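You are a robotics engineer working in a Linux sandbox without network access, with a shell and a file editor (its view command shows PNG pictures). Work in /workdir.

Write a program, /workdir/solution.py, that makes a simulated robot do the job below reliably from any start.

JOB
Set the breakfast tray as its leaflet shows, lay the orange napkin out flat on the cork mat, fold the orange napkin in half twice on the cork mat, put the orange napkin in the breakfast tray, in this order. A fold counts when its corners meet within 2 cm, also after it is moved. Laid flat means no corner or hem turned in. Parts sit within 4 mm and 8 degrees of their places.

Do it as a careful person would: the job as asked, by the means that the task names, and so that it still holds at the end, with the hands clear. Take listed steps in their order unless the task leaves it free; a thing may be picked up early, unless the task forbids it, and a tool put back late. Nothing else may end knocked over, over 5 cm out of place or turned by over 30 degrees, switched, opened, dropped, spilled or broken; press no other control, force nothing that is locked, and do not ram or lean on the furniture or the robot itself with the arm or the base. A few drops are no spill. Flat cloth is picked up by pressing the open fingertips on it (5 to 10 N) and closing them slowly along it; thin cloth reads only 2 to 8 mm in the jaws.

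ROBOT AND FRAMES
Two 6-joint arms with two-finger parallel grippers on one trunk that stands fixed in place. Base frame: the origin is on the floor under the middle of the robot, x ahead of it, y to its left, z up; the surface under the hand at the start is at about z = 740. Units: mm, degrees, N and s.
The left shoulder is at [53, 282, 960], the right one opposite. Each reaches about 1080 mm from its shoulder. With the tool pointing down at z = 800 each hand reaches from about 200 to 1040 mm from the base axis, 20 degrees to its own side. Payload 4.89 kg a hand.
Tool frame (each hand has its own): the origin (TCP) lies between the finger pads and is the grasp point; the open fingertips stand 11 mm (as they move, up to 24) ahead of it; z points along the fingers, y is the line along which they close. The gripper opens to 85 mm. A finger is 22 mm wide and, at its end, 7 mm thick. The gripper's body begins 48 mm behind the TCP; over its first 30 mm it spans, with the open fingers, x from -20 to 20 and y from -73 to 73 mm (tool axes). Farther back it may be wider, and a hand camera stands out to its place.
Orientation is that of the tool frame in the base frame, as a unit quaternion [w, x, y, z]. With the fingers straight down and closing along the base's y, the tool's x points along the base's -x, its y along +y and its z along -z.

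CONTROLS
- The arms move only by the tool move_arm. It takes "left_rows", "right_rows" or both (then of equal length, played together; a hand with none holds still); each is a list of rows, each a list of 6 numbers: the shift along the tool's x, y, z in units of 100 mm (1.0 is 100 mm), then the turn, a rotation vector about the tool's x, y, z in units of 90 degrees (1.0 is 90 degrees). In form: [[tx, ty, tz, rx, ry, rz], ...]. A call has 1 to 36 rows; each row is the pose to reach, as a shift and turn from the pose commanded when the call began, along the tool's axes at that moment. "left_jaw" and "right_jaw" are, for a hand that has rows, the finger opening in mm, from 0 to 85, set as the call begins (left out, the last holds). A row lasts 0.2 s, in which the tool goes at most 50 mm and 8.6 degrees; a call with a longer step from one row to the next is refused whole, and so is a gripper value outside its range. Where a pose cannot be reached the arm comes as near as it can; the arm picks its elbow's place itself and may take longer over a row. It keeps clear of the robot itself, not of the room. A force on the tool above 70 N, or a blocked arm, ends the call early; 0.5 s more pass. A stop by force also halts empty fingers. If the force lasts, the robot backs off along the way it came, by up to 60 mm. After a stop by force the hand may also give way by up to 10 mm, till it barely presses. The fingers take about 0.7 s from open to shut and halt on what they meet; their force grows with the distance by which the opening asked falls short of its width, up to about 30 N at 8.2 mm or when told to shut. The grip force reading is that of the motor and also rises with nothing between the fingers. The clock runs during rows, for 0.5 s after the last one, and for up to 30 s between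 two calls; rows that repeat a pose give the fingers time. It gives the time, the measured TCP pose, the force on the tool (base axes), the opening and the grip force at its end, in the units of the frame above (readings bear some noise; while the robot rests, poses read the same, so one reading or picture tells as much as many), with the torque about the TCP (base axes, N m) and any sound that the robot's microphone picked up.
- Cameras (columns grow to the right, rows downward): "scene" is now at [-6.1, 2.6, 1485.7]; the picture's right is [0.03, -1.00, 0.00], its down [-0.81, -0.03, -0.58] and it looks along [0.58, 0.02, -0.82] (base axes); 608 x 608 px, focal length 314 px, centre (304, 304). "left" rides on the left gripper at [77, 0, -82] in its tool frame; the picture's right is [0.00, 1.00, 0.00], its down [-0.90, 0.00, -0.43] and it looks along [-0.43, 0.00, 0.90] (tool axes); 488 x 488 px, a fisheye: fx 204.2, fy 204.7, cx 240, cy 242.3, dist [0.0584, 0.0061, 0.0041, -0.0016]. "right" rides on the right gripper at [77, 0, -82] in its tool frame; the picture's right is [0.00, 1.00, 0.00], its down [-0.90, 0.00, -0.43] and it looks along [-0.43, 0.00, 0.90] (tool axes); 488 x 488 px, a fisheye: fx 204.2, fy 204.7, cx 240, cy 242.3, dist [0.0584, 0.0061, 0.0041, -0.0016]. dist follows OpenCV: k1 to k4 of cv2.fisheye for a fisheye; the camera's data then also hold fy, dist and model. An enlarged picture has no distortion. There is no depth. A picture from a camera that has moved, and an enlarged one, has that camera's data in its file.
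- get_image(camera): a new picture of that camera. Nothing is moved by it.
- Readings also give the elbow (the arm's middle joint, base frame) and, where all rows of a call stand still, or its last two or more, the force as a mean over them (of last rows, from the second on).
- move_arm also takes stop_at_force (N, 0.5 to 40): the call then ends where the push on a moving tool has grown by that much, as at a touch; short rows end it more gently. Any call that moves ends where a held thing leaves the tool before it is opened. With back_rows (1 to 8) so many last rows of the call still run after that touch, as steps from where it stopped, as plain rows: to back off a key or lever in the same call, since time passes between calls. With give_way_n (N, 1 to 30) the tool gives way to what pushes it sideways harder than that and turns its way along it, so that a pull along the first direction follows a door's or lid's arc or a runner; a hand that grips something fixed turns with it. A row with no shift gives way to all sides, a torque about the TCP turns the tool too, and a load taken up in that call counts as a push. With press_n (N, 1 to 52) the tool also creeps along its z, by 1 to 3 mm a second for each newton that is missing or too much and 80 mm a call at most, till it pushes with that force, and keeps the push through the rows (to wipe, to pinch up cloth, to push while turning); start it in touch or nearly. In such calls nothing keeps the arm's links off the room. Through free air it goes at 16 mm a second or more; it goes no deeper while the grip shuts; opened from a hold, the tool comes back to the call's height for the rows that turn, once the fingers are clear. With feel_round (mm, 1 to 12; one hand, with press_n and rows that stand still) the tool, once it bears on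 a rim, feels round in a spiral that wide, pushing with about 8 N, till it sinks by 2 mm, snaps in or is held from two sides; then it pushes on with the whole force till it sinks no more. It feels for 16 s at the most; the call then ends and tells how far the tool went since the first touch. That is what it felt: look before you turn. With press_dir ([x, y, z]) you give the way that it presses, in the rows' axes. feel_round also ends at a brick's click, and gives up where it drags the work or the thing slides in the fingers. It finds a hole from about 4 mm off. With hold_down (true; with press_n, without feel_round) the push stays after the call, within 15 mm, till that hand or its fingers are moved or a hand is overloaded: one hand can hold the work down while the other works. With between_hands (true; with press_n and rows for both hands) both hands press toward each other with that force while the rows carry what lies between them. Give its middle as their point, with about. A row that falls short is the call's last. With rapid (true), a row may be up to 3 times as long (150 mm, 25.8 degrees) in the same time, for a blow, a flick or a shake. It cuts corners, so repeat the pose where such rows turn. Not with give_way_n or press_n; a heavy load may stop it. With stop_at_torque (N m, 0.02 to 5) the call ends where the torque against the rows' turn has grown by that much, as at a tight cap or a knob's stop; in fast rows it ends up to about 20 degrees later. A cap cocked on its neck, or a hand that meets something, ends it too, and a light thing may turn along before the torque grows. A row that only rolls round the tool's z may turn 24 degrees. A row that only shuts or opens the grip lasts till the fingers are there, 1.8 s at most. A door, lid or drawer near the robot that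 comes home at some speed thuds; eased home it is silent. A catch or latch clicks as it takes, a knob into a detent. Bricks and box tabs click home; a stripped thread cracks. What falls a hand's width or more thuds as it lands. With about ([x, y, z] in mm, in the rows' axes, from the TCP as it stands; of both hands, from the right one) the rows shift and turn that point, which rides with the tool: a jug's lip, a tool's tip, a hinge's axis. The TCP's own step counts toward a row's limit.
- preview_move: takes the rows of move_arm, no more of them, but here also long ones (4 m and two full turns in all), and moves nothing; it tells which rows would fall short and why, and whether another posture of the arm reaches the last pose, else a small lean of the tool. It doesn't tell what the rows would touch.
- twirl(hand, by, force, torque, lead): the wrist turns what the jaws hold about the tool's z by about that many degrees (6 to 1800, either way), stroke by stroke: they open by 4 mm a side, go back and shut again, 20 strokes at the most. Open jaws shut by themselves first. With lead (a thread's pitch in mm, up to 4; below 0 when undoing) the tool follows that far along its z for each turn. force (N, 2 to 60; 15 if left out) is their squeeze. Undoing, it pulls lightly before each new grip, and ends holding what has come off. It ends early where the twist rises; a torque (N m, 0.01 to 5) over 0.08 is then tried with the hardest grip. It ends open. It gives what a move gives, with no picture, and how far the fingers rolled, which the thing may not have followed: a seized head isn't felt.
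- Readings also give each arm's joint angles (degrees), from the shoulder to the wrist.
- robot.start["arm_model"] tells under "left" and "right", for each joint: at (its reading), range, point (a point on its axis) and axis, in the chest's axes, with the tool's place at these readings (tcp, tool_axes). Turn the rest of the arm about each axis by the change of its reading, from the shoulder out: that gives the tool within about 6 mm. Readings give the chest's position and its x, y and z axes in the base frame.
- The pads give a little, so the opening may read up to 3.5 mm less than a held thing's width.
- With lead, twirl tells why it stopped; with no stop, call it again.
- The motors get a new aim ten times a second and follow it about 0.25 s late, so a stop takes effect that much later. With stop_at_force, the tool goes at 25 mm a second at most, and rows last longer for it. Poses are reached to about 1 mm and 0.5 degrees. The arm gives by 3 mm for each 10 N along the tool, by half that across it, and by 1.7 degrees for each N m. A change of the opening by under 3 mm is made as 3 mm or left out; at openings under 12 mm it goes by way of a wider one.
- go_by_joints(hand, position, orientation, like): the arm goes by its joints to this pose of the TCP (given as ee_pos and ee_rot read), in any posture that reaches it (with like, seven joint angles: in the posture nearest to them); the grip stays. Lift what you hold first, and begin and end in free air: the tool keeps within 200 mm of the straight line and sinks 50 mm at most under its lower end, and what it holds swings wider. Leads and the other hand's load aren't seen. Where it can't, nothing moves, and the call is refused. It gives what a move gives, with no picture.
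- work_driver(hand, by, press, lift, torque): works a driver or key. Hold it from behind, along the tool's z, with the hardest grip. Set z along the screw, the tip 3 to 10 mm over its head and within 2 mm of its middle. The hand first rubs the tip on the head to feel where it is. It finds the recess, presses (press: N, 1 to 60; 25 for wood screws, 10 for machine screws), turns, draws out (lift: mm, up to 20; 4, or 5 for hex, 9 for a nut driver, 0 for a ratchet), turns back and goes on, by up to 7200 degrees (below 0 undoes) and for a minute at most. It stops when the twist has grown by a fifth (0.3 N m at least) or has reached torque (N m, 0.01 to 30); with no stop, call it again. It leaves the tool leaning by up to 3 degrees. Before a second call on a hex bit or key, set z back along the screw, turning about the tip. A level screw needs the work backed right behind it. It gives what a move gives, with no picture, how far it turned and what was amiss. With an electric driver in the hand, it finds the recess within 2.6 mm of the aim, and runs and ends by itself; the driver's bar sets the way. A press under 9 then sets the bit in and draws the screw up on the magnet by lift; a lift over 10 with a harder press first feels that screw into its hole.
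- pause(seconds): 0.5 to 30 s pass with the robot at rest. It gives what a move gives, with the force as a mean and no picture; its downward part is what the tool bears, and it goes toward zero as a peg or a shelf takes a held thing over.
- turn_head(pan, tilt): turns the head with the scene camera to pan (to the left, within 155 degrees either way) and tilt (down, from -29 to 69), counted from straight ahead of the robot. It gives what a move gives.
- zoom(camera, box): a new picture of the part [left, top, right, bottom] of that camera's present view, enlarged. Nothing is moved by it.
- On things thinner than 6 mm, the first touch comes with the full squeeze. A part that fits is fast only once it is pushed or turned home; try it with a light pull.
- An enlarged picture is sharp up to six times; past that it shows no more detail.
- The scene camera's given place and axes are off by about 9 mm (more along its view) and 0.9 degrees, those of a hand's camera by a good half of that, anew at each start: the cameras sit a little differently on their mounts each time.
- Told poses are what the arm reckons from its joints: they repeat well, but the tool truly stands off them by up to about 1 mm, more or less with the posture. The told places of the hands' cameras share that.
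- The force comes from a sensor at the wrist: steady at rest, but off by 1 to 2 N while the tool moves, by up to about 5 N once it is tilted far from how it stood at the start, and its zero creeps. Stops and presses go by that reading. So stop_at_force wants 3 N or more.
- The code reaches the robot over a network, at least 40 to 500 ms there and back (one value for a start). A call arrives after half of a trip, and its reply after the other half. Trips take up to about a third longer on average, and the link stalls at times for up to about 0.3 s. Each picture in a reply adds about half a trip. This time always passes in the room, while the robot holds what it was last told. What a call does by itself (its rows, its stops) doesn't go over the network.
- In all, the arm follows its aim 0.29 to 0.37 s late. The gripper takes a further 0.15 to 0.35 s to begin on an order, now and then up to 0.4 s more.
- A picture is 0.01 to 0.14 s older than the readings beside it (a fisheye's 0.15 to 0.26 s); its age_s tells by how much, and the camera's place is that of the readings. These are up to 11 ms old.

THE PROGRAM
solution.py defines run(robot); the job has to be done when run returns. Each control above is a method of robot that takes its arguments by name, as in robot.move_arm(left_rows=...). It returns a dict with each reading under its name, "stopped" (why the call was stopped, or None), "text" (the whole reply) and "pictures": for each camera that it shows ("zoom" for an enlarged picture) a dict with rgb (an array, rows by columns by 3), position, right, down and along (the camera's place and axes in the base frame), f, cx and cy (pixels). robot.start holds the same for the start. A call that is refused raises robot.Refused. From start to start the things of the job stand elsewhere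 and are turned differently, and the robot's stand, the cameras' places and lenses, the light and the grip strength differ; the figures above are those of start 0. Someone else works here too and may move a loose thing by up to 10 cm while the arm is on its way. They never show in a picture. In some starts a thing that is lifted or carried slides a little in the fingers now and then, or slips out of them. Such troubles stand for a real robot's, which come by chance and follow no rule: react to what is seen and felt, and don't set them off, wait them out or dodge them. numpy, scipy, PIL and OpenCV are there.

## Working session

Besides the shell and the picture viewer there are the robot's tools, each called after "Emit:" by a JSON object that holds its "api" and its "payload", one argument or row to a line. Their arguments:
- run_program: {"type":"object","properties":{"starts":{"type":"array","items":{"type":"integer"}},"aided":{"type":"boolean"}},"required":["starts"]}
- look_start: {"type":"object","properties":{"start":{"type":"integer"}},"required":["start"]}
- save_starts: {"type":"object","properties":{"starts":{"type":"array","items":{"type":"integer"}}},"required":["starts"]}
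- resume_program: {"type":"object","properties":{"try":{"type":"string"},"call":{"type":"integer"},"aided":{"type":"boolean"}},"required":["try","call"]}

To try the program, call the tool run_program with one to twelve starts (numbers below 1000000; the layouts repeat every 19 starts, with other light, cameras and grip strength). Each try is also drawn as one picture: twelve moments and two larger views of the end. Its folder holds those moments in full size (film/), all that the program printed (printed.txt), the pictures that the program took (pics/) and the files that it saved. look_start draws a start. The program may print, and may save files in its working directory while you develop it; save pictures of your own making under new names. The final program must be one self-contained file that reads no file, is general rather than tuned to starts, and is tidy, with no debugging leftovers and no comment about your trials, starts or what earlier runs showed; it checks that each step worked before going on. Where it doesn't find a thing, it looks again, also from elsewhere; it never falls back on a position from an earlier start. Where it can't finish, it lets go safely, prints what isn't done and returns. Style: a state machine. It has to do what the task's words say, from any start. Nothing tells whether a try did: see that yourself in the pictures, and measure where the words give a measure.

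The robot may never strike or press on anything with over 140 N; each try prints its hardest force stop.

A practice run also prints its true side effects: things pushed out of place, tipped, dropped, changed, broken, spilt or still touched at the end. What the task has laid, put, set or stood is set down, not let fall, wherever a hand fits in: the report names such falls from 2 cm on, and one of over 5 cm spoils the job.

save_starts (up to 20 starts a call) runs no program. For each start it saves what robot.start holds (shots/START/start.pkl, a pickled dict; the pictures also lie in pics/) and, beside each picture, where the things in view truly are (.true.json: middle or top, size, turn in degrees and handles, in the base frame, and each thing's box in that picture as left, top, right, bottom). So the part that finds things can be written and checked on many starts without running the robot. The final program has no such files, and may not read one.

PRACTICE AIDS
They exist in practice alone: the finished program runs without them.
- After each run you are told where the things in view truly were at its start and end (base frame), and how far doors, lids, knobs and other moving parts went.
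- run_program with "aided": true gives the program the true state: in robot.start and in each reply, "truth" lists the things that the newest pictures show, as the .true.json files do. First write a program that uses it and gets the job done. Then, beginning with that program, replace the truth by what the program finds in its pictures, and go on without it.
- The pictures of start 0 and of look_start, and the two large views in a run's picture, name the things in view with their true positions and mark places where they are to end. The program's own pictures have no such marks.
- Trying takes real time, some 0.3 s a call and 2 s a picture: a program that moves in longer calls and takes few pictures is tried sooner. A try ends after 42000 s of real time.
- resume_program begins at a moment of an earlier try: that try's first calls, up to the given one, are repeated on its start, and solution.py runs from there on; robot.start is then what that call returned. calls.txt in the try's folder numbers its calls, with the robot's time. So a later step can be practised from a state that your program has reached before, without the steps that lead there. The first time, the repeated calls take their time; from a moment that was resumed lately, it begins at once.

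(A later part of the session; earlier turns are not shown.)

Emit:
{"api": "run_program", "payload": {
  "starts": [141,142,144,145,147,148,149,150,151,154,156,162],
  "aided": true
}}

```text
start 141: the program ran to its end; ended at 907 s after 459 calls; force stops 0; side effects: none; picture: runs/073_start141/film.png
truly, at the start (base frame, mm): egg cup middle [521.0, -323.0, 763.0], turned -87.0 degrees; boiled egg middle [601.0, -479.0, 767.0], turned 123.0 degrees; salt pot middle [511.0, -108.0, 768.0], turned 158.0 degrees; pepper pot middle [503.0, -185.0, 768.0], turned -158.0 degrees; little jam jar middle [469.0, -261.0, 762.0], turned 179.0 degrees; orange napkin middle [659.0, 465.0, 761.0], its own corners [[627.0, 489.0, 742.0], [659.0, 382.0, 741.0], [742.0, 444.0, 750.0], [662.0, 570.0, 741.0]], 22% lying open; cork mat top [663.0, 125.0, 743.0], turned -90.0 degrees; breakfast tray top [688.0, -220.0, 746.0], turned -90.0 degrees; breakfast tray middle [688.0, -260.0, 752.0], turned -90.0 degrees; egg ring middle [506.0, -402.0, 746.0], turned -90.0 degrees
truly, at the end (base frame, mm): egg cup middle [768.0, -381.0, 769.0], turned -86.0 degrees; boiled egg middle [768.0, -381.0, 797.0], turned -2.0 degrees; salt pot middle [656.0, -380.0, 774.0], turned 158.0 degrees; pepper pot middle [604.0, -380.0, 774.0], turned -157.0 degrees; little jam jar middle [710.0, -381.0, 768.0], turned 179.0 degrees; orange napkin middle [662.0, -238.0, 749.0], its own corners [[590.0, -174.0, 748.0], [587.0, -167.0, 747.0], [588.0, -172.0, 753.0], [589.0, -174.0, 747.0]], 26% lying open; cork mat top [663.0, 125.0, 743.0], turned -90.0 degrees; breakfast tray top [687.0, -221.0, 746.0], turned -90.0 degrees; rack post middle [543.0, 870.0,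 872.0], turned -90.0 degrees; egg ring middle [506.0, -402.0, 746.0], turned -90.0 degrees; rack post middle [613.0, 870.0, 872.0], turned -90.0 degrees; brownie middle [588.0, -812.0, 762.0], turned -87.0 degrees
steps 4

start 142: the program ran to its end; ended at 905 s after 390 calls; force stops 0; side effects: none; picture: runs/073_start142/film.png
truly, at the start (base frame, mm): egg cup middle [645.0, -373.0, 763.0], turned -8.0 degrees; boiled egg middle [673.0, -515.0, 767.0], turned -106.0 degrees; salt pot middle [653.0, -188.0, 768.0], turned 72.0 degrees; pepper pot middle [759.0, -527.0, 768.0], turned 44.0 degrees; little jam jar middle [667.0, -300.0, 762.0], turned 73.0 degrees; orange napkin middle [785.0, 366.0, 763.0], its own corners [[781.0, 395.0, 741.0], [769.0, 280.0, 742.0], [754.0, 336.0, 786.0], [818.0, 465.0, 741.0]], 19% lying open; cork mat top [813.0, 75.0, 743.0], turned -90.0 degrees; breakfast tray top [838.0, -270.0, 746.0], turned -90.0 degrees; egg ring middle [656.0, -452.0, 746.0], turned -90.0 degrees
truly, at the end (base frame, mm): egg cup middle [918.0, -429.0, 769.0], turned -17.0 degrees; boiled egg middle [918.0, -429.0, 797.0], turned -105.0 degrees; salt pot middle [807.0, -430.0, 774.0], turned 71.0 degrees; pepper pot middle [754.0, -430.0, 774.0], turned 40.0 degrees; little jam jar middle [861.0, -430.0, 768.0], turned 73.0 degrees; orange napkin middle [815.0, -284.0, 750.0], its own corners [[753.0, -209.0, 751.0], [746.0, -214.0, 751.0], [744.0, -211.0, 753.0], [751.0, -213.0, 750.0]], 26% lying open; cork mat top [813.0, 75.0, 743.0], turned -90.0 degrees; breakfast tray top [838.0, -270.0, 746.0], turned -90.0 degrees; rack post middle [693.0, 820.0, 872.0], turned -90.0 degrees
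steps 4

start 144: the program ran to its end; ended at 585 s after 298 calls; force stops 0; side effects: none; picture: runs/073_start144/film.png
truly, at the start (base frame, mm): egg cup middle [749.0, -420.0, 763.0], turned -77.0 degrees; boiled egg middle [675.0, -278.0, 767.0], turned -47.0 degrees; salt pot middle [633.0, -57.0, 768.0], turned -101.0 degrees; pepper pot middle [627.0, -119.0, 768.0], turned -100.0 degrees; little jam jar middle [645.0, -186.0, 762.0], turned -13.0 degrees; orange napkin middle [843.0, 474.0, 759.0], its own corners [[812.0, 479.0, 743.0], [851.0, 384.0, 742.0], [792.0, 528.0, 764.0], [805.0, 546.0, 741.0]], 20% lying open; cork mat top [813.0, 175.0, 743.0], turned -90.0 degrees; breakfast tray top [838.0, -170.0, 746.0], turned -90.0 degrees; egg ring middle [656.0, -352.0, 746.0], turned -90.0 degrees; breakfast tray middle [838.0, -210.0, 752.0], turned -90.0 degrees
truly, at the end (base frame, mm): egg cup middle [917.0, -330.0, 769.0], turned -27.0 degrees; boiled egg middle [917.0, -330.0, 797.0], turned -46.0 degrees; salt pot middle [805.0, -330.0, 774.0], turned -101.0 degrees; pepper pot middle [753.0, -329.0, 774.0], turned -100.0 degrees; little jam jar middle [859.0, -329.0, 768.0], turned -3.0 degrees; orange napkin middle [834.0, -174.0, 749.0], its own corners [[792.0, -88.0, 747.0], [789.0, -87.0, 747.0], [791.0, -88.0, 749.0], [793.0, -88.0, 750.0]], 26% lying open; cork mat top [813.0, 175.0, 743.0], turned -90.0 degrees; breakfast tray top [837.0, -170.0, 746.0], turned -90.0 degrees
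steps 4

start 145: the program ran to its end; ended at 689 s after 337 calls; force stops 0; side effects: none; picture: runs/073_start145/film.png
truly, at the start (base frame, mm): egg cup middle [635.0, -317.0, 763.0], turned -136.0 degrees; boiled egg middle [649.0, -492.0, 767.0], turned 72.0 degrees; salt pot middle [673.0, -117.0, 768.0], turned -19.0 degrees; pepper pot middle [612.0, -147.0, 768.0], turned 69.0 degrees; little jam jar middle [676.0, -193.0, 762.0], turned -30.0 degrees; orange napkin middle [791.0, 414.0, 759.0], its own corners [[752.0, 440.0, 741.0], [764.0, 333.0, 743.0], [877.0, 357.0, 750.0], [798.0, 519.0, 741.0]], 27% lying open; cork mat top [813.0, 125.0, 743.0], turned -90.0 degrees; breakfast tray top [838.0, -220.0, 746.0], turned -90.0 degrees; egg ring middle [656.0, -402.0, 746.0], turned -90.0 degrees; breakfast tray middle [838.0, -260.0, 752.0], turned -90.0 degrees
truly, at the end (base frame, mm): egg cup middle [916.0, -380.0, 769.0], turned -145.0 degrees; boiled egg middle [916.0, -379.0, 797.0], turned 75.0 degrees; salt pot middle [804.0, -380.0, 774.0], turned -20.0 degrees; pepper pot middle [752.0, -378.0, 774.0], turned 73.0 degrees; little jam jar middle [858.0, -380.0, 768.0], turned -32.0 degrees; orange napkin middle [819.0, -236.0, 750.0], its own corners [[762.0, -157.0, 747.0], [762.0, -161.0, 752.0], [759.0, -155.0, 747.0], [758.0, -158.0, 747.0]], 25% lying open; cork mat top [813.0, 125.0, 743.0], turned -90.0 degrees; breakfast tray top [836.0, -220.0, 746.0], turned -90.0 degrees
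steps 4

start 147: the program ran to its end; ended at 1238 s after 511 calls; force stops 0; side effects: none; picture: runs/073_start147/film.png
truly, at the start (base frame, mm): egg cup middle [248.0, -669.0, 763.0], turned -108.0 degrees; boiled egg middle [295.0, -572.0, 767.0], turned 139.0 degrees; salt pot middle [380.0, -494.0, 768.0], turned -135.0 degrees; pepper pot middle [352.0, -542.0, 768.0], turned -121.0 degrees; little jam jar middle [320.0, -634.0, 762.0], turned -144.0 degrees; orange napkin middle [854.0, -250.0, 763.0], its own corners [[865.0, -211.0, 741.0], [785.0, -297.0, 743.0], [850.0, -216.0, 767.0], [958.0, -195.0, 741.0]], 20% lying open; cork mat top [663.0, -486.0, 743.0], turned -135.0 degrees; breakfast tray top [437.0, -748.0, 746.0], turned -135.0 degrees; egg ring middle [180.0, -748.0, 746.0], turned -135.0 degrees; breakfast tray middle [409.0, -776.0, 752.0], turned -135.0 degrees; lemon square middle [18.0, -1167.0, 762.0], turned -137.0 degrees; brownie middle [-52.0, -1096.0, 762.0], turned -132.0 degrees
truly, at the end (base frame, mm): egg cup middle [381.0, -917.0, 769.0], turned -109.0 degrees; boiled egg middle [381.0, -917.0, 797.0], turned 119.0 degrees; salt pot middle [301.0, -838.0, 774.0], turned -105.0 degrees; pepper pot middle [265.0, -801.0, 774.0], turned -121.0 degrees; little jam jar middle [339.0, -876.0, 768.0], turned -143.0 degrees; orange napkin middle [765.0, -426.0, 750.0], its own corners [[686.0, -565.0, 753.0], [699.0, -418.0, 749.0], [771.0, -263.0, 742.0], [754.0, -537.0, 758.0]], 32% lying open; cork mat top [663.0, -486.0, 743.0], turned -135.0 degrees; breakfast tray top [436.0, -747.0, 746.0], turned -135.0 degrees; egg ring middle [180.0, -748.0, 746.0], turned -135.0 degrees; breakfast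 tray middle [408.0, -776.0, 752.0], turned -135.0 degrees
steps 1

start 148: the program ran to its end; ended at 665 s after 317 calls; force stops 0; side effects: none; picture: runs/073_start148/film.png
truly, at the start (base frame, mm): egg cup middle [500.0, -469.0, 763.0], turned -94.0 degrees; boiled egg middle [536.0, -650.0, 767.0], turned -106.0 degrees; salt pot middle [523.0, -261.0, 768.0], turned -31.0 degrees; pepper pot middle [501.0, -324.0, 768.0], turned 58.0 degrees; little jam jar middle [512.0, -405.0, 762.0], turned -91.0 degrees; orange napkin middle [691.0, 272.0, 760.0], its own corners [[650.0, 294.0, 742.0], [703.0, 197.0, 743.0], [687.0, 369.0, 761.0], [646.0, 352.0, 741.0]], 19% lying open; cork mat top [663.0, -25.0, 743.0], turned -90.0 degrees; breakfast tray top [688.0, -370.0, 746.0], turned -90.0 degrees; egg ring middle [506.0, -552.0, 746.0], turned -90.0 degrees; breakfast tray middle [688.0, -410.0, 752.0], turned -90.0 degrees
truly, at the end (base frame, mm): egg cup middle [769.0, -529.0, 769.0], turned -125.0 degrees; boiled egg middle [768.0, -529.0, 797.0], turned -104.0 degrees; salt pot middle [656.0, -530.0, 774.0], turned -31.0 degrees; pepper pot middle [604.0, -528.0, 774.0], turned 57.0 degrees; little jam jar middle [711.0, -529.0, 768.0], turned -91.0 degrees; orange napkin middle [684.0, -378.0, 749.0], its own corners [[634.0, -289.0, 749.0], [634.0, -295.0, 752.0], [642.0, -292.0, 747.0], [641.0, -294.0, 747.0]], 26% lying open; cork mat top [663.0, -25.0, 743.0], turned -90.0 degrees; breakfast tray top [688.0, -370.0, 746.0], turned -90.0 degrees; rack post middle [543.0, 720.0, 872.0], turned -90.0 degrees; rack post middle [613.0, 720.0, 872.0], turned -90.0 degrees; egg ring middle [506.0, -552.0, 746.0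], turned -90.0 degrees; rack post middle [683.0, 720.0, 872.0], turned -90.0 degrees; rack post middle [753.0, 720.0, 872.0], turned -90.0 degrees
steps 4

start 149: the program ran to its end; ended at 162 s after 97 calls; force stops 0; side effects: none; picture: runs/073_start149/film.png
truly, at the start (base frame, mm): egg cup middle [662.0, -385.0, 763.0], turned -93.0 degrees; boiled egg middle [661.0, -507.0, 771.0], turned -78.0 degrees; salt pot middle [605.0, -87.0, 768.0], turned -94.0 degrees; pepper pot middle [677.0, -233.0, 768.0], turned 162.0 degrees; little jam jar middle [641.0, -306.0, 762.0], turned -81.0 degrees; orange napkin middle [854.0, 369.0, 760.0], its own corners [[823.0, 384.0, 741.0], [879.0, 289.0, 741.0], [840.0, 369.0, 776.0], [837.0, 489.0, 741.0]], 23% lying open; cork mat top [813.0, 75.0, 743.0], turned -90.0 degrees; breakfast tray top [838.0, -270.0, 746.0], turned -90.0 degrees; egg ring middle [661.0, -507.0, 746.0], turned -78.0 degrees; breakfast tray middle [838.0, -310.0, 752.0], turned -90.0 degrees
truly, at the end (base frame, mm): egg cup middle [921.0, -429.0, 769.0], turned -95.0 degrees; boiled egg middle [922.0, -429.0, 797.0], turned -76.0 degrees; salt pot middle [605.0, -87.0, 768.0], turned -94.0 degrees; pepper pot middle [677.0, -233.0, 768.0], turned 162.0 degrees; little jam jar middle [641.0, -306.0, 762.0], turned -81.0 degrees; orange napkin middle [854.0, 369.0, 760.0], its own corners [[823.0, 384.0, 741.0], [879.0, 289.0, 741.0], [840.0, 369.0, 776.0], [837.0, 489.0, 741.0]], 23% lying open; cork mat top [813.0, 75.0, 743.0], turned -90.0 degrees; breakfast tray top [838.0, -270.0, 746.0], turned -90.0 degrees; rack post middle [693.0, 820.0, 872.0], turned -90.0 degrees; egg ring middle [661.0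, -506.0, 746.0], turned -77.0 degrees
 + self.part.name, 4)
    ~~~~~~~~~~~~^^^^^^^^^^^^^^^^^^^^^^^^^^^^^^^^^
  File "solution.py", line 919, in attempt
    raise Stuck("could not " + what)
<run_path>.Stuck: could not seat the boiled egg

 + self.part.name, 4)
    ~~~~~~~~~~~~^^^^^^^^^^^^^^^^^^^^^^^^^^^^^^^^^
  File "solution.py", line 919, in attempt
    raise Stuck("could not " + what)
<run_path>.Stuck: could not seat the boiled egg

steps 0

start 150: the program ran to its end; ended at 597 s after 300 calls; force stops 0; side effects: none; picture: runs/073_start150/film.png
truly, at the start (base frame, mm): egg cup middle [545.0, -355.0, 763.0], turned -94.0 degrees; boiled egg middle [585.0, -555.0, 767.0], turned 112.0 degrees; salt pot middle [558.0, -160.0, 768.0], turned 160.0 degrees; pepper pot middle [528.0, -221.0, 768.0], turned -87.0 degrees; little jam jar middle [541.0, -290.0, 762.0], turned -92.0 degrees; orange napkin middle [702.0, 375.0, 759.0], its own corners [[662.0, 389.0, 741.0], [683.0, 289.0, 742.0], [725.0, 470.0, 754.0], [678.0, 458.0, 741.0]], 22% lying open; cork mat top [713.0, 75.0, 743.0], turned -90.0 degrees; breakfast tray top [738.0, -270.0, 746.0], turned -90.0 degrees; egg ring middle [556.0, -452.0, 746.0], turned -90.0 degrees; breakfast tray middle [738.0, -310.0, 752.0], turned -90.0 degrees
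truly, at the end (base frame, mm): egg cup middle [819.0, -430.0, 769.0], turned -54.0 degrees; boiled egg middle [819.0, -430.0, 798.0], turned 111.0 degrees; salt pot middle [707.0, -429.0, 774.0], turned 160.0 degrees; pepper pot middle [654.0, -429.0, 774.0], turned -87.0 degrees; little jam jar middle [761.0, -429.0, 768.0], turned -92.0 degrees; orange napkin middle [738.0, -277.0, 750.0], its own corners [[694.0, -191.0, 747.0], [686.0, -197.0, 755.0], [686.0, -192.0, 747.0], [692.0, -192.0, 747.0]], 25% lying open; cork mat top [713.0, 75.0, 743.0], turned -90.0 degrees; breakfast tray top [738.0, -270.0, 746.0], turned -90.0 degrees; rack post middle [593.0, 820.0, 872.0], turned -90.0 degrees; rack post middle [663.0, 820.0, 872.0], turned -90.0 degrees; egg ring middle [556.0, -452.0, 746.0], turned -90.0 degrees
steps 4

start 151: the program ran to its end; ended at 665 s after 320 calls; force stops 0; side effects: none; picture: runs/073_start151/film.png
truly, at the start (base frame, mm): egg cup middle [574.0, -320.0, 763.0], turned -86.0 degrees; boiled egg middle [617.0, -505.0, 767.0], turned 174.0 degrees; salt pot middle [559.0, -115.0, 768.0], turned 152.0 degrees; pepper pot middle [561.0, -185.0, 768.0], turned 82.0 degrees; little jam jar middle [575.0, -249.0, 762.0], turned -103.0 degrees; orange napkin middle [700.0, 451.0, 761.0], its own corners [[663.0, 457.0, 741.0], [720.0, 365.0, 741.0], [636.0, 474.0, 747.0], [657.0, 535.0, 741.0]], 20% lying open; cork mat top [713.0, 125.0, 743.0], turned -90.0 degrees; breakfast tray top [738.0, -220.0, 746.0], turned -90.0 degrees; egg ring middle [556.0, -402.0, 746.0], turned -90.0 degrees; breakfast tray middle [738.0, -260.0, 752.0], turned -90.0 degrees; breakfast tray leaflet middle [989.0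, -336.0, 873.0], turned -92.0 degrees
truly, at the end (base frame, mm): egg cup middle [817.0, -380.0, 769.0], turned -91.0 degrees; boiled egg middle [817.0, -380.0, 797.0], turned 174.0 degrees; salt pot middle [705.0, -380.0, 774.0], turned 151.0 degrees; pepper pot middle [652.0, -378.0, 774.0], turned 82.0 degrees; little jam jar middle [759.0, -380.0, 768.0], turned -82.0 degrees; orange napkin middle [730.0, -223.0, 750.0], its own corners [[673.0, -149.0, 751.0], [677.0, -145.0, 751.0], [682.0, -143.0, 751.0], [678.0, -143.0, 749.0]], 25% lying open; cork mat top [713.0, 125.0, 743.0], turned -90.0 degrees; breakfast tray top [737.0, -220.0, 746.0], turned -90.0 degrees; rack post middle [593.0, 870.0, 872.0], turned -90.0 degrees; egg ring middle [556.0, -402.0, 746.0], turned -90.0 degrees; rack post middle [663.0, 870.0, 872.0], turned -90.0 degrees
steps 4

start 154: the program ran to its end; ended at 691 s after 326 calls; force stops 0; side effects: none; picture: runs/073_start154/film.png
truly, at the start (base frame, mm): egg cup middle [447.0, -326.0, 763.0], turned 118.0 degrees; boiled egg middle [447.0, -642.0, 767.0], turned 97.0 degrees; salt pot middle [469.0, -488.0, 768.0], turned 155.0 degrees; pepper pot middle [407.0, -242.0, 768.0], turned 135.0 degrees; little jam jar middle [456.0, -409.0, 762.0], turned 104.0 degrees; orange napkin middle [592.0, 258.0, 761.0], its own corners [[566.0, 282.0, 741.0], [604.0, 178.0, 743.0], [542.0, 284.0, 741.0], [581.0, 364.0, 741.0]], 19% lying open; cork mat top [613.0, -25.0, 743.0], turned -90.0 degrees; breakfast tray top [638.0, -370.0, 746.0], turned -90.0 degrees; breakfast tray middle [638.0, -410.0, 752.0], turned -90.0 degrees; egg ring middle [456.0, -552.0, 746.0], turned -90.0 degrees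; breakfast tray leaflet middle [922.0, -429.0, 873.0], turned -83.0 degrees
truly, at the end (base frame, mm): egg cup middle [719.0, -529.0, 769.0], turned 117.0 degrees; boiled egg middle [719.0, -529.0, 797.0], turned 97.0 degrees; salt pot middle [607.0, -529.0, 774.0], turned 156.0 degrees; pepper pot middle [554.0, -529.0, 774.0], turned 132.0 degrees; little jam jar middle [663.0, -529.0, 768.0], turned 97.0 degrees; orange napkin middle [642.0, -362.0, 749.0], its own corners [[605.0, -271.0, 759.0], [608.0, -269.0, 747.0], [610.0, -270.0, 747.0], [604.0, -278.0, 756.0]], 26% lying open; cork mat top [613.0, -25.0, 743.0], turned -90.0 degrees; breakfast tray top [638.0, -370.0, 746.0], turned -90.0 degrees; rack post middle [493.0, 720.0, 872.0], turned -90.0 degrees; rack post middle [563.0, 720.0, 872.0], turned -90.0 degrees; rack post middle [633.0, 720.0, 872.0], turned -90.0 degrees; egg ring middle [456.0, -552.0, 746.0], turned -90.0 degrees; rack post middle [703.0, 720.0, 872.0], turned -90.0 degrees
steps 4

start 156: the program ran to its end; ended at 1614 s after 576 calls; force stops 0; side effects: none; picture: runs/073_start156/film.png
truly, at the start (base frame, mm): egg cup middle [506.0, -329.0, 763.0], turned -80.0 degrees; boiled egg middle [517.0, -405.0, 771.0], turned -71.0 degrees; salt pot middle [478.0, -104.0, 768.0], turned 72.0 degrees; pepper pot middle [605.0, -482.0, 768.0], turned 123.0 degrees; little jam jar middle [509.0, -222.0, 762.0], turned -91.0 degrees; orange napkin middle [658.0, 467.0, 762.0], its own corners [[655.0, 504.0, 741.0], [620.0, 389.0, 741.0], [645.0, 458.0, 795.0], [721.0, 575.0, 741.0]], 23% lying open; cork mat top [663.0, 125.0, 743.0], turned -90.0 degrees; breakfast tray top [688.0, -220.0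, 746.0], turned -90.0 degrees; breakfast tray middle [688.0, -260.0, 752.0], turned -90.0 degrees; egg ring middle [517.0, -405.0, 746.0], turned -71.0 degrees; breakfast tray leaflet middle [961.0, -266.0, 873.0], turned -96.0 degrees
truly, at the end (base frame, mm): egg cup middle [768.0, -379.0, 769.0], turned -79.0 degrees; boiled egg middle [768.0, -379.0, 797.0], turned -76.0 degrees; salt pot middle [657.0, -376.0, 774.0], turned 72.0 degrees; pepper pot middle [604.0, -375.0, 774.0], turned 122.0 degrees; little jam jar middle [711.0, -378.0, 768.0], turned -92.0 degrees; orange napkin middle [739.0, 78.0, 747.0], its own corners [[714.0, 227.0, 757.0], [796.0, -24.0, 771.0], [683.0, -92.0, 741.0], [580.0, 167.0, 744.0]], 65% lying open; cork mat top [663.0, 125.0, 743.0], turned -90.0 degrees; breakfast tray top [691.0, -218.0, 746.0], turned -91.0 degrees; rack post middle [543.0, 870.0, 872.0], turned -90.0 degrees; egg ring middle [517.0, -405.0, 746.0], turned -71.0 degrees; rack post middle [613.0, 870.0, 872.0], turned -90.0 degrees; brownie middle [588.0, -812.0, 762.0], turned -87.0 degrees
pkin out flat", 30)
    ~~~~~~~~~~~~^^^^^^^^^^^^^^^^^^^^^^^^^^^^^^^
  File "solution.py", line 919, in attempt
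    raise Stuck("could not " + what)
<run_path>.Stuck: could not lay the napkin out flat

pkin out flat", 30)
    ~~~~~~~~~~~~^^^^^^^^^^^^^^^^^^^^^^^^^^^^^^^
  File "solution.py", line 919, in attempt
    raise Stuck("could not " + what)
<run_path>.Stuck: could not lay the napkin out flat

steps 1

start 162: the program ran to its end; ended at 544 s after 282 calls; force stops 0; side effects: none; picture: runs/073_start162/film.png
truly, at the start (base frame, mm): egg cup middle [304.0, -320.0, 763.0], turned -86.0 degrees; boiled egg middle [357.0, -513.0, 767.0], turned -100.0 degrees; salt pot middle [276.0, -90.0, 768.0], turned -67.0 degrees; pepper pot middle [273.0, -212.0, 768.0], turned 132.0 degrees; little jam jar middle [332.0, -235.0, 762.0], turned -95.0 degrees; orange napkin middle [419.0, 458.0, 762.0], its own corners [[398.0, 476.0, 741.0], [432.0, 374.0, 743.0], [368.0, 499.0, 754.0], [419.0, 560.0, 741.0]], 17% lying open; cork mat top [463.0, 125.0, 743.0], turned -90.0 degrees; breakfast tray top [488.0, -220.0, 746.0], turned -90.0 degrees; breakfast tray middle [488.0, -260.0, 752.0], turned -90.0 degrees; breakfast tray leaflet middle [796.0, -89.0, 873.0], turned -82.0 degrees; egg ring middle [306.0, -402.0, 746.0], turned -90.0 degrees
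truly, at the end (base frame, mm): egg cup middle [569.0, -381.0, 769.0], turned -86.0 degrees; boiled egg middle [569.0, -381.0, 797.0], turned -100.0 degrees; salt pot middle [456.0, -381.0, 774.0], turned -67.0 degrees; pepper pot middle [404.0, -381.0, 774.0], turned 132.0 degrees; little jam jar middle [510.0, -381.0, 768.0], turned -100.0 degrees; orange napkin middle [500.0, -214.0, 751.0], its own corners [[501.0, -119.0, 750.0], [507.0, -118.0, 749.0], [499.0, -131.0, 771.0], [542.0, -142.0, 752.0]], 26% lying open; cork mat top [463.0, 125.0, 743.0], turned -90.0 degrees; breakfast tray top [487.0, -221.0, 746.0], turned -90.0 degrees; rack post middle [553.0, 870.0, 872.0], turned -90.0 degrees; lemon square middle [488.0, -812.0, 762.0], turned -92.0 degrees; brownie middle [388.0, -812.0, 762.0], turned -87.0 degrees; egg ring middle [306.0, -402.0, 746.0], turned -90.0 degrees
steps 4
```

```bash
cd /workdir; python3 cu.py 073; grep -h "^TURN" runs/073_*/log.txt | tr '\n' ' '; echo; ./story 073 | cut -c1-1500 | sed 's/^\(073_start[0-9]*\).* find /\1 /'
```

```text
073 141 0: 2/10 1: 2/8  2: 4/0  3:16/16 op0.97 v11 [11, 16, 2, 20] ----
        0: 1/10 1: 0/9  2: 6/0  3: 6/14 op0.98 v5 [11, 13, 1, 18] ---- >12 >12 >8
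073 142 3:40/9  2: 0/0  1: 1/0  0:10/0  op0.92 v10
        0: 1/7  1: 2/0  2: 0/2  3:10/0  op0.98 v7 [14, 9, 6, 9] ---- >13 >13 >9
073 144 3: 0/0  0: 7/10 1: 0/0  2: 7/0  op0.99 v8 [4, 18, 6, 8] ----
        3: 0/0  0: 1/8  1: 0/0  2: 7/0  op0.99 v6 [4, 15, 6, 7] ---- >11 >11 >5
073 145 1: 2/0  0: 1/0  3: 6/0  2: 1/7  op0.98 v8 [7, 8, 5, 9] ---- >12 >12 >8
073 147 1: 3/0  2: 1/0  3: 1/5  0:11/7  op0.97 v10 [11, 1, 7, 11] ----
073 148 3: 6/9  0: 1/14 1: 2/1  2: 2/0  op0.98 v6 [17, 21, 9, 3] ----
        3: 4/9  0: 1/10 1: 3/1  2: 0/0  op0.99 v4 [15, 16, 9, 2] ----
        3: 4/9  0: 1/10 1: 3/1  2: 1/0  op0.99 v4 [15, 17, 9, 2] ---- >13 >13 >10
073 150 3: 4/12 2: 1/14 1: 2/6  0: 2/0  op0.98 v6 [19, 14, 11, 3] ----
        3: 2/10 2: 2/14 1: 2/6  0: 2/0  op0.98 v5 [17, 14, 11, 3] ---- >14 >13 >13
073 151 2: 1/4  1: 9/0  0: 5/0  3: 5/0  op0.97 v16 [13, 17, 5, 7] ----
        2: 2/4  1: 3/0  0: 4/0  3: 6/0  op0.97 v11 [13, 12, 5, 6] ---- >10 >9 >9 >11
073 154 3: 0/0  2: 0/0  1: 3/0  0: 2/0  op0.98 v8 [7, 7, 4, 1] ---- >14 >13 >13
073 162 2: 0/4  1: 3/0  0: 6/0  3: 5/3  op0.97 v11 [9, 13, 7, 9] ---- >51 >58 >48
TURN -90 [np.float64(114.7), np.float64(17.3), np.float64(8.4)] TURN -90 [np.float64(106.2), np.float64(15.9), np.float64(11.6)] TURN 90 [np.float64(106.5), np.float64(5.3), np.float64(28.7)] TURN 90 [np.float64(103.6), np.float64(8.5), np.float64(15.7)] TURN -90 [np.float64(111.1), np.float64(85.1), np.float64(9.4)] TURN -90 [np.float64(104.6), np.float64(18.3), np.float64(9.0)] TURN -90 [np.float64(109.6), np.float64(16.0), np.float64(14.5)] TURN -90 [np.float64(106.6), np.float64(10.6), np.float64(8.7)] TURN 90 [np.float64(104.5), np.float64(3.8), np.float64(6.5)] TURN 90 [np.float64(108.8), np.float64(8.0), np.float64(10.6)] 
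073_start141 INS heap(.24) draw(.3) draw(.43) X(.63) INS(.65) sides(.59) spread!S(.62) slide_back(.97) INS inspect_corners(.98) INS inspect_corners fold_once{12,14}(.48) check_strip{297}(.5) scoop_end(.5) fold_twice{12}(.27) press_top_corner{12}(.27) check_tray serve(.25) check_served{8}
073_start142 INS heap(.2) draw(.28) draw(.32) draw(.4) X(.48) X(.4) X(.36) X(.29) next_edge regroup(.3) draw(.41) X(.51) INS(.52) sides(.49) spread!S(.59) slide_back(.93) INS(.92) turn_over(.87) X(.76) INS(.77) sides(.68) spread!S(.66) slide_back(.98) INS inspect_corners fold_once{10,11}(.48) check_strip{298}(.5) scoop_end(.49) fold_twice{13}(.26) press_top_corner{13}(.26) check_tray serve(.26) check_served{9}
073_start144 INS heap(.17) draw(.18) draw(.69) X(.6) X(.73) INS(.74) sides(.66) spread!S(.67) slide_back(.99) INS inspect_corners(.99) INS inspect_corners fold_once{5,8}(.48) check_strip{292}(.5) scoop_end(.5) fold_twice{11}(.27) press_top_corner{11}(.27) check_tray serve(.26) check_served{5}
073_start145 INS heap(.25) draw(.29) draw(.46) draw(.41) X(.26) X(.39) X(.73) INS(.75) sides(.69) spread!S(.66) slide_back(.98) INS inspect_corners fold_once{7,17}(.49) check_strip{296}(.51) scoop_end(.51) fold_twice{12}(.27) press_top_corner{12}(.27) check_tray serve(.25) check_served{8}
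073_start147 INS heap(.18) draw(.31) draw(.62) X(.63) INS(.65) sides(.59) spread!S(.63) slide_back(.97) INS inspect_corners fold_once{30,72}(.49) check_strip{275}(.5) INS draw(.28) draw(.39) X(.41) X(.3) X(.24) lay_across(.35) next_edge regroup draw(.3) X(.47) next_edge!L!L(.45) regroup draw(.35) X(.35) X(.31) next_edge!L!L(.31) regroup draw(.3) draw(.34) X(.4) next_edge regroup(.4) draw(.34) X(.39) X(.31) X
073_start148 INS heap(.18) draw(.24) draw(.54) X(.63) X(.73) INS(.74) sides(.67) spread!S(.62) slide_back(.98) INS inspect_corners(.99) INS inspect_corners(.99) INS inspect_corners fold_once{14,15}(.49) check_strip{300}(.5) scoop_end(.49) fold_twice{14}(.27) press_top_corner{14}(.27) check_tray serve(.26) check_served{10}
073_start149   [97 161.8s r179 (.23) s P P seat!S!S check seat!S!S check seat check seat checkraise Stuck("could not " + what)<run_path>.Stuck: could not seat the boiled egg checkraise Stuck("could not " + what)<run_path>.Stuck: could not seat the boiled egg
073_start150 INS heap(.23) draw(.29) draw(.67) X(.47) X(.77) INS(.78) sides(.71) spread!S(.65) slide_back(.98) INS inspect_corners(.98) INS inspect_corners fold_once{16,17}(.49) check_strip{301}(.51) scoop_end(.49) fold_twice{14}(.25) press_top_corner{13}(.25) check_tray serve(.25) check_served{13}
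073_start151 INS heap(.19) draw(.26) draw(.37) X(.47) X(.68) INS(.69) sides(.64) spread!S(.62) slide_back(.97) INS inspect_corners(.97) INS inspect_corners fold_once{3,6}(.49) check_strip{294}(.5) scoop_end(.49) fold_twice{10}(.26) press_top_corner{9}(.26) check_tray serve(.26) check_served{9} serve(.25) check_served{11}
073_start154 INS heap(.18) draw(.27) draw(.31) X(.47) INS(.49) draw(.49) X(.49) X(.73) INS(.74) sides(.66) spread!S(.67) slide_back(.98) INS inspect_corners fold_once{5,6}(.48) check_strip{292}(.51) scoop_end(.5) fold_twice{14}(.26) press_top_corner{13}(.26) check_tray serve(.26) check_served{14}
073_start156 INS heap(.24) draw(.31) draw(.45) X(.32) X(.33) X(.28) X(.33) next_edge regroup draw(.34) draw(.3) X(.41) X(.64) INS(.65) sides(.65) INS(.65) sides(.65) INS sides INS sides INS sides INS sides INS sides INS sides INS sides INS sides INS sides(.65) INS sides INS sides INS sides INS sides INS sides INS sides INS sides INS sides INS sides(.65) INS(.65) sides INS sides INS sides(.65) INS(.65) sides(.65) INS sides INS sides(.65) INS sides(.65) INS sides(.65) INS sides INSraise Stuck("could not " + what)<run_path>.Stuck: could not lay the napkin out flat INSraise Stuck("could not " + what)<run_path>.Stuck: could not lay the napkin out flat
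073_start162 INS heap(.18) draw(.24) draw(.41) X(.59) INS(.61) sides(.57) spread!S(.67) slide_back(.97) INS inspect_corners fold_once{6,24}(.48) check_strip{294}(.5) sweep_end(.46) fold_twice{51}(.25) press_top_corner{58}(.25) check_tray serve(.26) check_served{48}
```

```bash
cd /workdir && ./st 073_start156 take_sides 2 | cut -c1-220 | head -30; ./st 073_start156 take_sides 9 | cut -c1-220 | head -12; ./st 073_start147 fold_once 1 | cut -c1-220; grep -n "def stands_at" -A22 dev/p3_parts.py; ls runs/073_start156 | tr '\n' ' ' | cut -c1-300
```

```text
STATE take_sides
 [298 751.6s] r=25 r_jaw=42.0 l=25 l_jaw=42.0 | l [637,184,810] o41.9 g0.1 | r [743,-76,805] o41.9 g0.1 
 [299 753.1s] r=2 l=2 | l [636,184,770] o41.9 g0.0 | r [743,-76,785] o44.5 g9.2 
 nap [[714,227,757],[797,-24,771],[682,-95,741],[580,167,744]] 0.65 772.0
 [300 756.1s] r=9 r_jaw=54.0 l=9 l_jaw=54.0 | l [636,184,807] o54.1 g0.0 | r [741,-76,787] o54.1 g0.0 
 [301 759.0s] r=9 | r [743,-76,805] o54.1 g0.0 
 [302 761.7s] l=8 | l [637,184,808] o54.1 g0.0 
 [303 764.7s] r=2 l=2 | l [636,185,768] o54.1 g0.0 | r [741,-76,781] o57.9 g13.6 
STATE take_sides
 [368 979.3s] r=25 r_jaw=42.0 l=25 l_jaw=42.0 | l [635,183,810] o41.9 g0.1 | r [739,-75,805] o41.9 g0.2 
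 [369 980.8s] r=2 l=2 | l [635,184,771] o41.9 g0.1 | r [742,-75,785] o44.5 g8.8 
 [370 983.7s] r=9 r_jaw=54.0 l=9 l_jaw=54.0 | l [636,184,807] o54.1 g0.0 | r [742,-77,786] o54.7 g0.0 
 [371 986.6s] r=9 | r [742,-76,805] o54.7 g0.1 
 [372 989.4s] l=8 | l [635,184,808] o54.1 g0.0 
 [373 990.9s] r=2 l=2 | l [635,184,768] o54.1 g0.0 | r [742,-76,781] o58.2 g12.2 
STATE fold_once
TURN -90 [np.float64(111.1),np.float64(85.1),np.float64(9.4)]
 [227 471.6s] r=17 r_jaw=42.0 l=17 l_jaw=42.0 | l [724,-340,792] o42.5 g0.0 | r [557,-577,810] o42.0 g0.0 
 [228 472.8s] r=2 l=2 | l [729,-371,767] o42.5 g0.1 | r [558,-577,770] o42.0 g0.1 
 [229 474.3s] press_n=7.0 r=3 l=3 | l [730,-377,766] o42.5 g0.8 | r [558,-578,766] o42.0 g0.5 
 nap [[450,-479,751],[661,-685,744],[857,-474,744],[644,-276,750]] 0.97 758.0
 [230 477.0s] press_n=7.0 r=3 r_jaw=14.0 l=3 l_jaw=14.0 | l [731,-379,767] o14.0 g1.5 | r [558,-577,768] o12.5 g0.9 
 nap [[454,-499,749],[646,-681,744],[853,-477,744],[651,-281,749]] 0.91 758.0
 [231 483.3s] r=3 r_jaw=0.0 l=3 l_jaw=0.0 | l [730,-380,767] o1.5 g27.7 | r [558,-577,768] o2.5 g5.3 
 nap [[459,-493,750],[642,-678,744],[846,-470,744],[663,-282,749]] 0.87 760.0
 [232 484.9s] r=4 l=4 | l [729,-380,775] o1.5 g27.5 | r [558,-577,778] o2.5 g5.3 
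 nap [[459,-492,751],[642,-678,744],[845,-470,744],[663,-282,749]] 0.87 768.0
 [233 487.1s] r=6 l=6 | l [723,-383,853] o1.5 g27.1 | r [559,-578,857] o2.5 g5.1 
 nap [[498,-525,747],[612,-644,744],[817,-445,744],[696,-307,753]] 0.58 847.0
 [234 492.8s] r=24 l=24 | l [600,-220,918] o1.5 g27.6 | r [789,-409,915] o2.0 g4.9 
 nap [[761,-411,774],[798,-398,760],[588,-207,759],[566,-209,808]] 0.13 919.0
 [235 495.9s] r=11 l=11 | l [482,-336,792] o1.5 g27.8 | r [673,-527,792] o2.0 g4.9 
 nap [[726,-445,744],[759,-432,744],[549,-239,726],[495,-293,706]] 0.49 793.0
 [236 497.8s] r=5 l=5 | l [457,-362,773] o1.5 g27.7 | r [649,-552,773] o2.0 g5.1 
 nap [[709,-461,744],[738,-453,744],[528,-261,720],[486,-315,697]] 0.49 776.0
RESULT fold_once sides [301.7 288.1 295.9 286] gaps [9.5 3.7 1.9 1] | open 0.49 top 776.0 z [744. 744. 720. 697.] d01,12,23,30,02,13 [ 30.1 285.6 72.2 270.7 270.8 291]
195:def stands_at(view, kind, place):
196-    colours = Colours(view.rgb)
197-    feet = find_pots(view, colours, place, 30) if kind == "pot" else [fit_coloured(view, colours, kind, place)]
198-    return any(foot is not None and norm(foot - place) < 3.5 for foot in feet)
199-
200-
201-def triangulate(sightings):
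202-    """The point nearest to the rays [(view, a point on the ray)]."""
203-    rays = [unit(point - view.position) for view, point in sightings]
204-    across = [np.eye(3) - np.outer(ray, ray) for ray in rays]
205-    return np.linalg.solve(sum(across), sum(a @ point for a, (_, point) in zip(across, sightings)))
206-
207-
208-def paleness(view, foot):
209-    """How light the side of a pot looks beside the table around it."""
210-    light = Colours(view.rgb).light
211-    facing = bearing(view.position - foot)
212-    wall = [foot + SHAPES["pot"].radius * heading(facing + turn) + z * UP
213-            for turn in range(-30, 31, 10) for z in range(8, 33, 4)]
214-    table = np.percentile(view.sample(light, circle(foot, 45)), 65)
215-    return float(np.median(view.sample(light, np.array(wall))) / table)
216-
217-
c01w.jpg c02w.jpg c03w.jpg c04w.jpg c05w.jpg c06w.jpg c07w.jpg c08w.jpg c09w.jpg c10w.jpg c11w.jpg c12w.jpg c13w.jpg c14w.jpg c15w.jpg c16w.jpg c17w.jpg c18w.jpg c19w.jpg c20w.jpg c21w.jpg c22w.jpg c23w.jpg c24w.jpg c25w.jpg c26w.jpg c27w.jpg c28w.jpg c29w.jpg c30w.jpg c31w.jpg c32w.jpg c33w.jpg c34
```

```bash
cd /workdir && sed -n 1,135p dev/p3_parts.py; ls runs/073_start149/pics | tail -8
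```

```text
# ------------------------------------------------------------------- parts

# tips: the fingertips' height over the part's foot; hole: its place along the rack;
# seat: the height of its foot over the tray's floor. The order is the leaflet's.
Part = namedtuple("Part", "name kind tips hole seat")
PARTS = (
    Part("egg cup", "cup", 26.0, 81.0, 0.0),
    Part("boiled egg", "egg", 23.0, 81.0, 24.0),
    Part("jam jar", "jar", 22.0, 23.0, 0.0),
    Part("salt pot", "pot", 25.0, -31.0, 0.0),
    Part("pepper pot", "pot", 25.0, -83.5, 0.0),
)
RACK_LINE = -119.5
RACK_DEPTH = 10.0

# mark: the height of the round feature by which a thing is found; hues: that feature's colour;
# profile: (radius, height) along its body; pitch: how far its top points down when it lies on its side.
Shape = namedtuple("Shape", "radius height mark hues profile pitch")
EGG_PROFILE = [(20.4 * np.sin(a) * (1 + 0.09 * np.cos(a)), 27.0 * (1 - np.cos(a))) for a in np.linspace(0, np.pi, 21)]
SHAPES = {
    "cup": Shape(24.0, 46.0, 46.0, (195, 235, 0.35), ((21, 0), (21, 3), (8, 8), (8, 14), (20, 26), (24, 46)), -4),
    "egg": Shape(20.4, 54.0, 27.0, (19, 31.5, 0.25), EGG_PROFILE, 14),
    "jar": Shape(19.5, 45.0, 45.0, (43, 58, 0.3), ((19, 0), (19.5, 45)), 0),
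    "pot": Shape(16.0, 56.0, 56.0, None, ((16, 0), (16, 50), (11, 56)), 0),
}
CAP_HOLES_RADIUS = 5.6

Thing = namedtuple("Thing", "kind foot")
# A thing on its side. match: how well it was seen, up to 1; way: the bearing toward its foot.
Fallen = namedtuple("Fallen", "match middle way")


def seat_of(part, tray):
    return tray.point(part.hole, RACK_LINE, TRAY_FLOOR_Z + part.seat)


def rack_of(tray):
    return Slab((226.0, 78.0, RACK_DEPTH), *tray.point(0, RACK_LINE)[:2], tray.yaw)


def feature_vertices(kind, foot):
    """The egg's shell, or the top rim of any other thing."""
    shape = SHAPES[kind]
    rim = [(shape.radius, shape.height), (shape.radius, shape.height - (7 if kind == "jar" else 1))]
    profile = shape.profile if kind == "egg" else rim
    return np.vstack([circle(foot + z * UP, radius, 36) for radius, z in profile])


def band_kernel(inner, outer, step):
    cells = np.arange(-int(outer / step), int(outer / step) + 1) * step
    radius = np.hypot(*np.meshgrid(cells, cells))
    band = np.float32((radius >= inner) & (radius <= outer))
    return band / band.sum()


def band_mean(image, inner, outer, step):
    return cv2.filter2D(np.float32(image), -1, band_kernel(inner, outer, step))


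def peaks(score, plan, least, count):
    """The best few places of a score map, at least 25 mm apart."""
    score = score.copy()
    for _ in range(count):
        _, best, _, cell = cv2.minMaxLoc(score)
        if best < least:
            return
        yield plan.point(cell)
        cv2.circle(score, cell, int(25 / plan.step), 0, -1)


def feature_image(colours, kind):
    """A picture in which this kind of thing is lighter than the table and the tray."""
    red, green, blue = cv2.split(colours.image)
    if kind == "egg":
        return cv2.GaussianBlur(3 * red - 4.5 * green + 1.5 * blue, (0, 0), 1.0)
    return green - blue if kind == "jar" else blue - red


def fit_coloured(view, colours, kind, foot):
    """The exact foot of a cup, egg or jar that stands at about this place, or None."""
    image, nearer = feature_image(colours, kind), unit(view.position - foot - SHAPES[kind].mark * UP)
    x, seen = fit_outlines(lambda x: [(view, image, feature_vertices(kind, foot + level(x) + x[2] * nearer))],
                           np.zeros(3), vec(10, 10, 3), (5, 2, 0.7))
    return foot + level(x) if seen[0] > 0.6 and abs(x[2]) < 22 else None


def blobs(view, colours, shape, around, half):
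    """The feet, on the level of `around`, of round patches with the shape's size and colour."""
    plan = Plan(around + shape.mark * UP, half, 2.0)
    mask = view.sample(colours.mask(*shape.hues), plan.points)
    score = (band_mean(mask, 0, 0.9 * shape.radius, plan.step)
             - band_mean(mask, 1.25 * shape.radius, 1.7 * shape.radius, plan.step))
    return [at_height(place, around[2]) for place in peaks(score, plan, 0.55, 3)]


def find_coloured(view, colours, kind, around, half):
    """The foot of the cup, egg or jar that stands on the level of `around`, or None."""
    feet = (fit_coloured(view, colours, kind, foot) for foot in blobs(view, colours, SHAPES[kind], around, half))
    return next((foot for foot in feet if foot is not None), None)


def lying_rings(shape, profile, middle, way):
    rings = np.array([circle((z - shape.height / 2) * UP, radius) for radius, z in profile])
    return middle + rings @ spin(heading(90), 90 + shape.pitch) @ spin(UP, -way)


def silhouette(view, shape, middle, way, count=60):
    """The outline of a lying thing as seen on its middle's level: offsets from the middle, and their normals."""
    seen = view.on_plane(view.project(lying_rings(shape, shape.profile, middle, way)), middle[2]) - middle
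    mask = np.zeros((501, 501), np.uint8)
    for pair in zip(seen, seen[1:]):
        cv2.fillConvexPoly(mask, cv2.convexHull(np.int32(np.round(5 * np.vstack(pair)[:, :2] + 250))), 1)
    outline = outlines(mask)[0][:, 0] / 5 - 50
    marks = np.arange(count) * len(outline) // count
    return outline[marks], bearing(outline[(marks + 8) % len(outline)] - outline[marks - 8]) + 90


def find_fallen(view, kind, around, half, step=1.0):
    """Matches for a thing on its side, by outline and colour: the best of each 50 mm square and way, best first."""
    shape, colours = SHAPES[kind], Colours(view.rgb)
    plan, block, margin = Plan(around + shape.radius * UP, half + 52, step), int(25 / step), int(76 / step)
    slopes = np.stack(np.gradient(np.log(view.sample(colours.image, plan.points) + 20), axis=(1, 0)), -1)
    steep = [norm(slopes @ heading(turn)[:2]) for turn in range(0, 180, 15)]
    edges = [cv2.blur(cv2.dilate(np.clip((steep[k] - steep[k - 6]) / 0.04, 0, 1), disc(1)), (2, 2)) for k in range(12)]
    coloured = colours.mask(*shape.hues) if shape.hues else np.ones(colours.hue.shape, np.uint8)

    def match(cell, way):
        offsets, normals = silhouette(view, shape, plan.point(cell), way)
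        score = np.mean([edges[int(round(normal / 15)) % 12][y:y + 2 * block + 1, x:x + 2 * block + 1]
                         for (x, y), normal in zip(np.int32(np.round(offsets / step + cell - block)), normals)], axis=0)
        _, best, _, shift = cv2.minMaxLoc(score)
        middle = plan.point(cell + np.subtract(shift, block))
        mark = lying_rings(shape, [(shape.radius, shape.mark - 3)], middle, way)[0]
        return Fallen(best * (0.7 + 0.3 * view.sample(coloured, mark[mark[:, 2] > middle[2] + 10]).mean()), middle, way)

100_zoom.json
100_zoom.png
109_zoom.json
109_zoom.png
117_zoom.json
117_zoom.png
118_zoom.json
118_zoom.png
```

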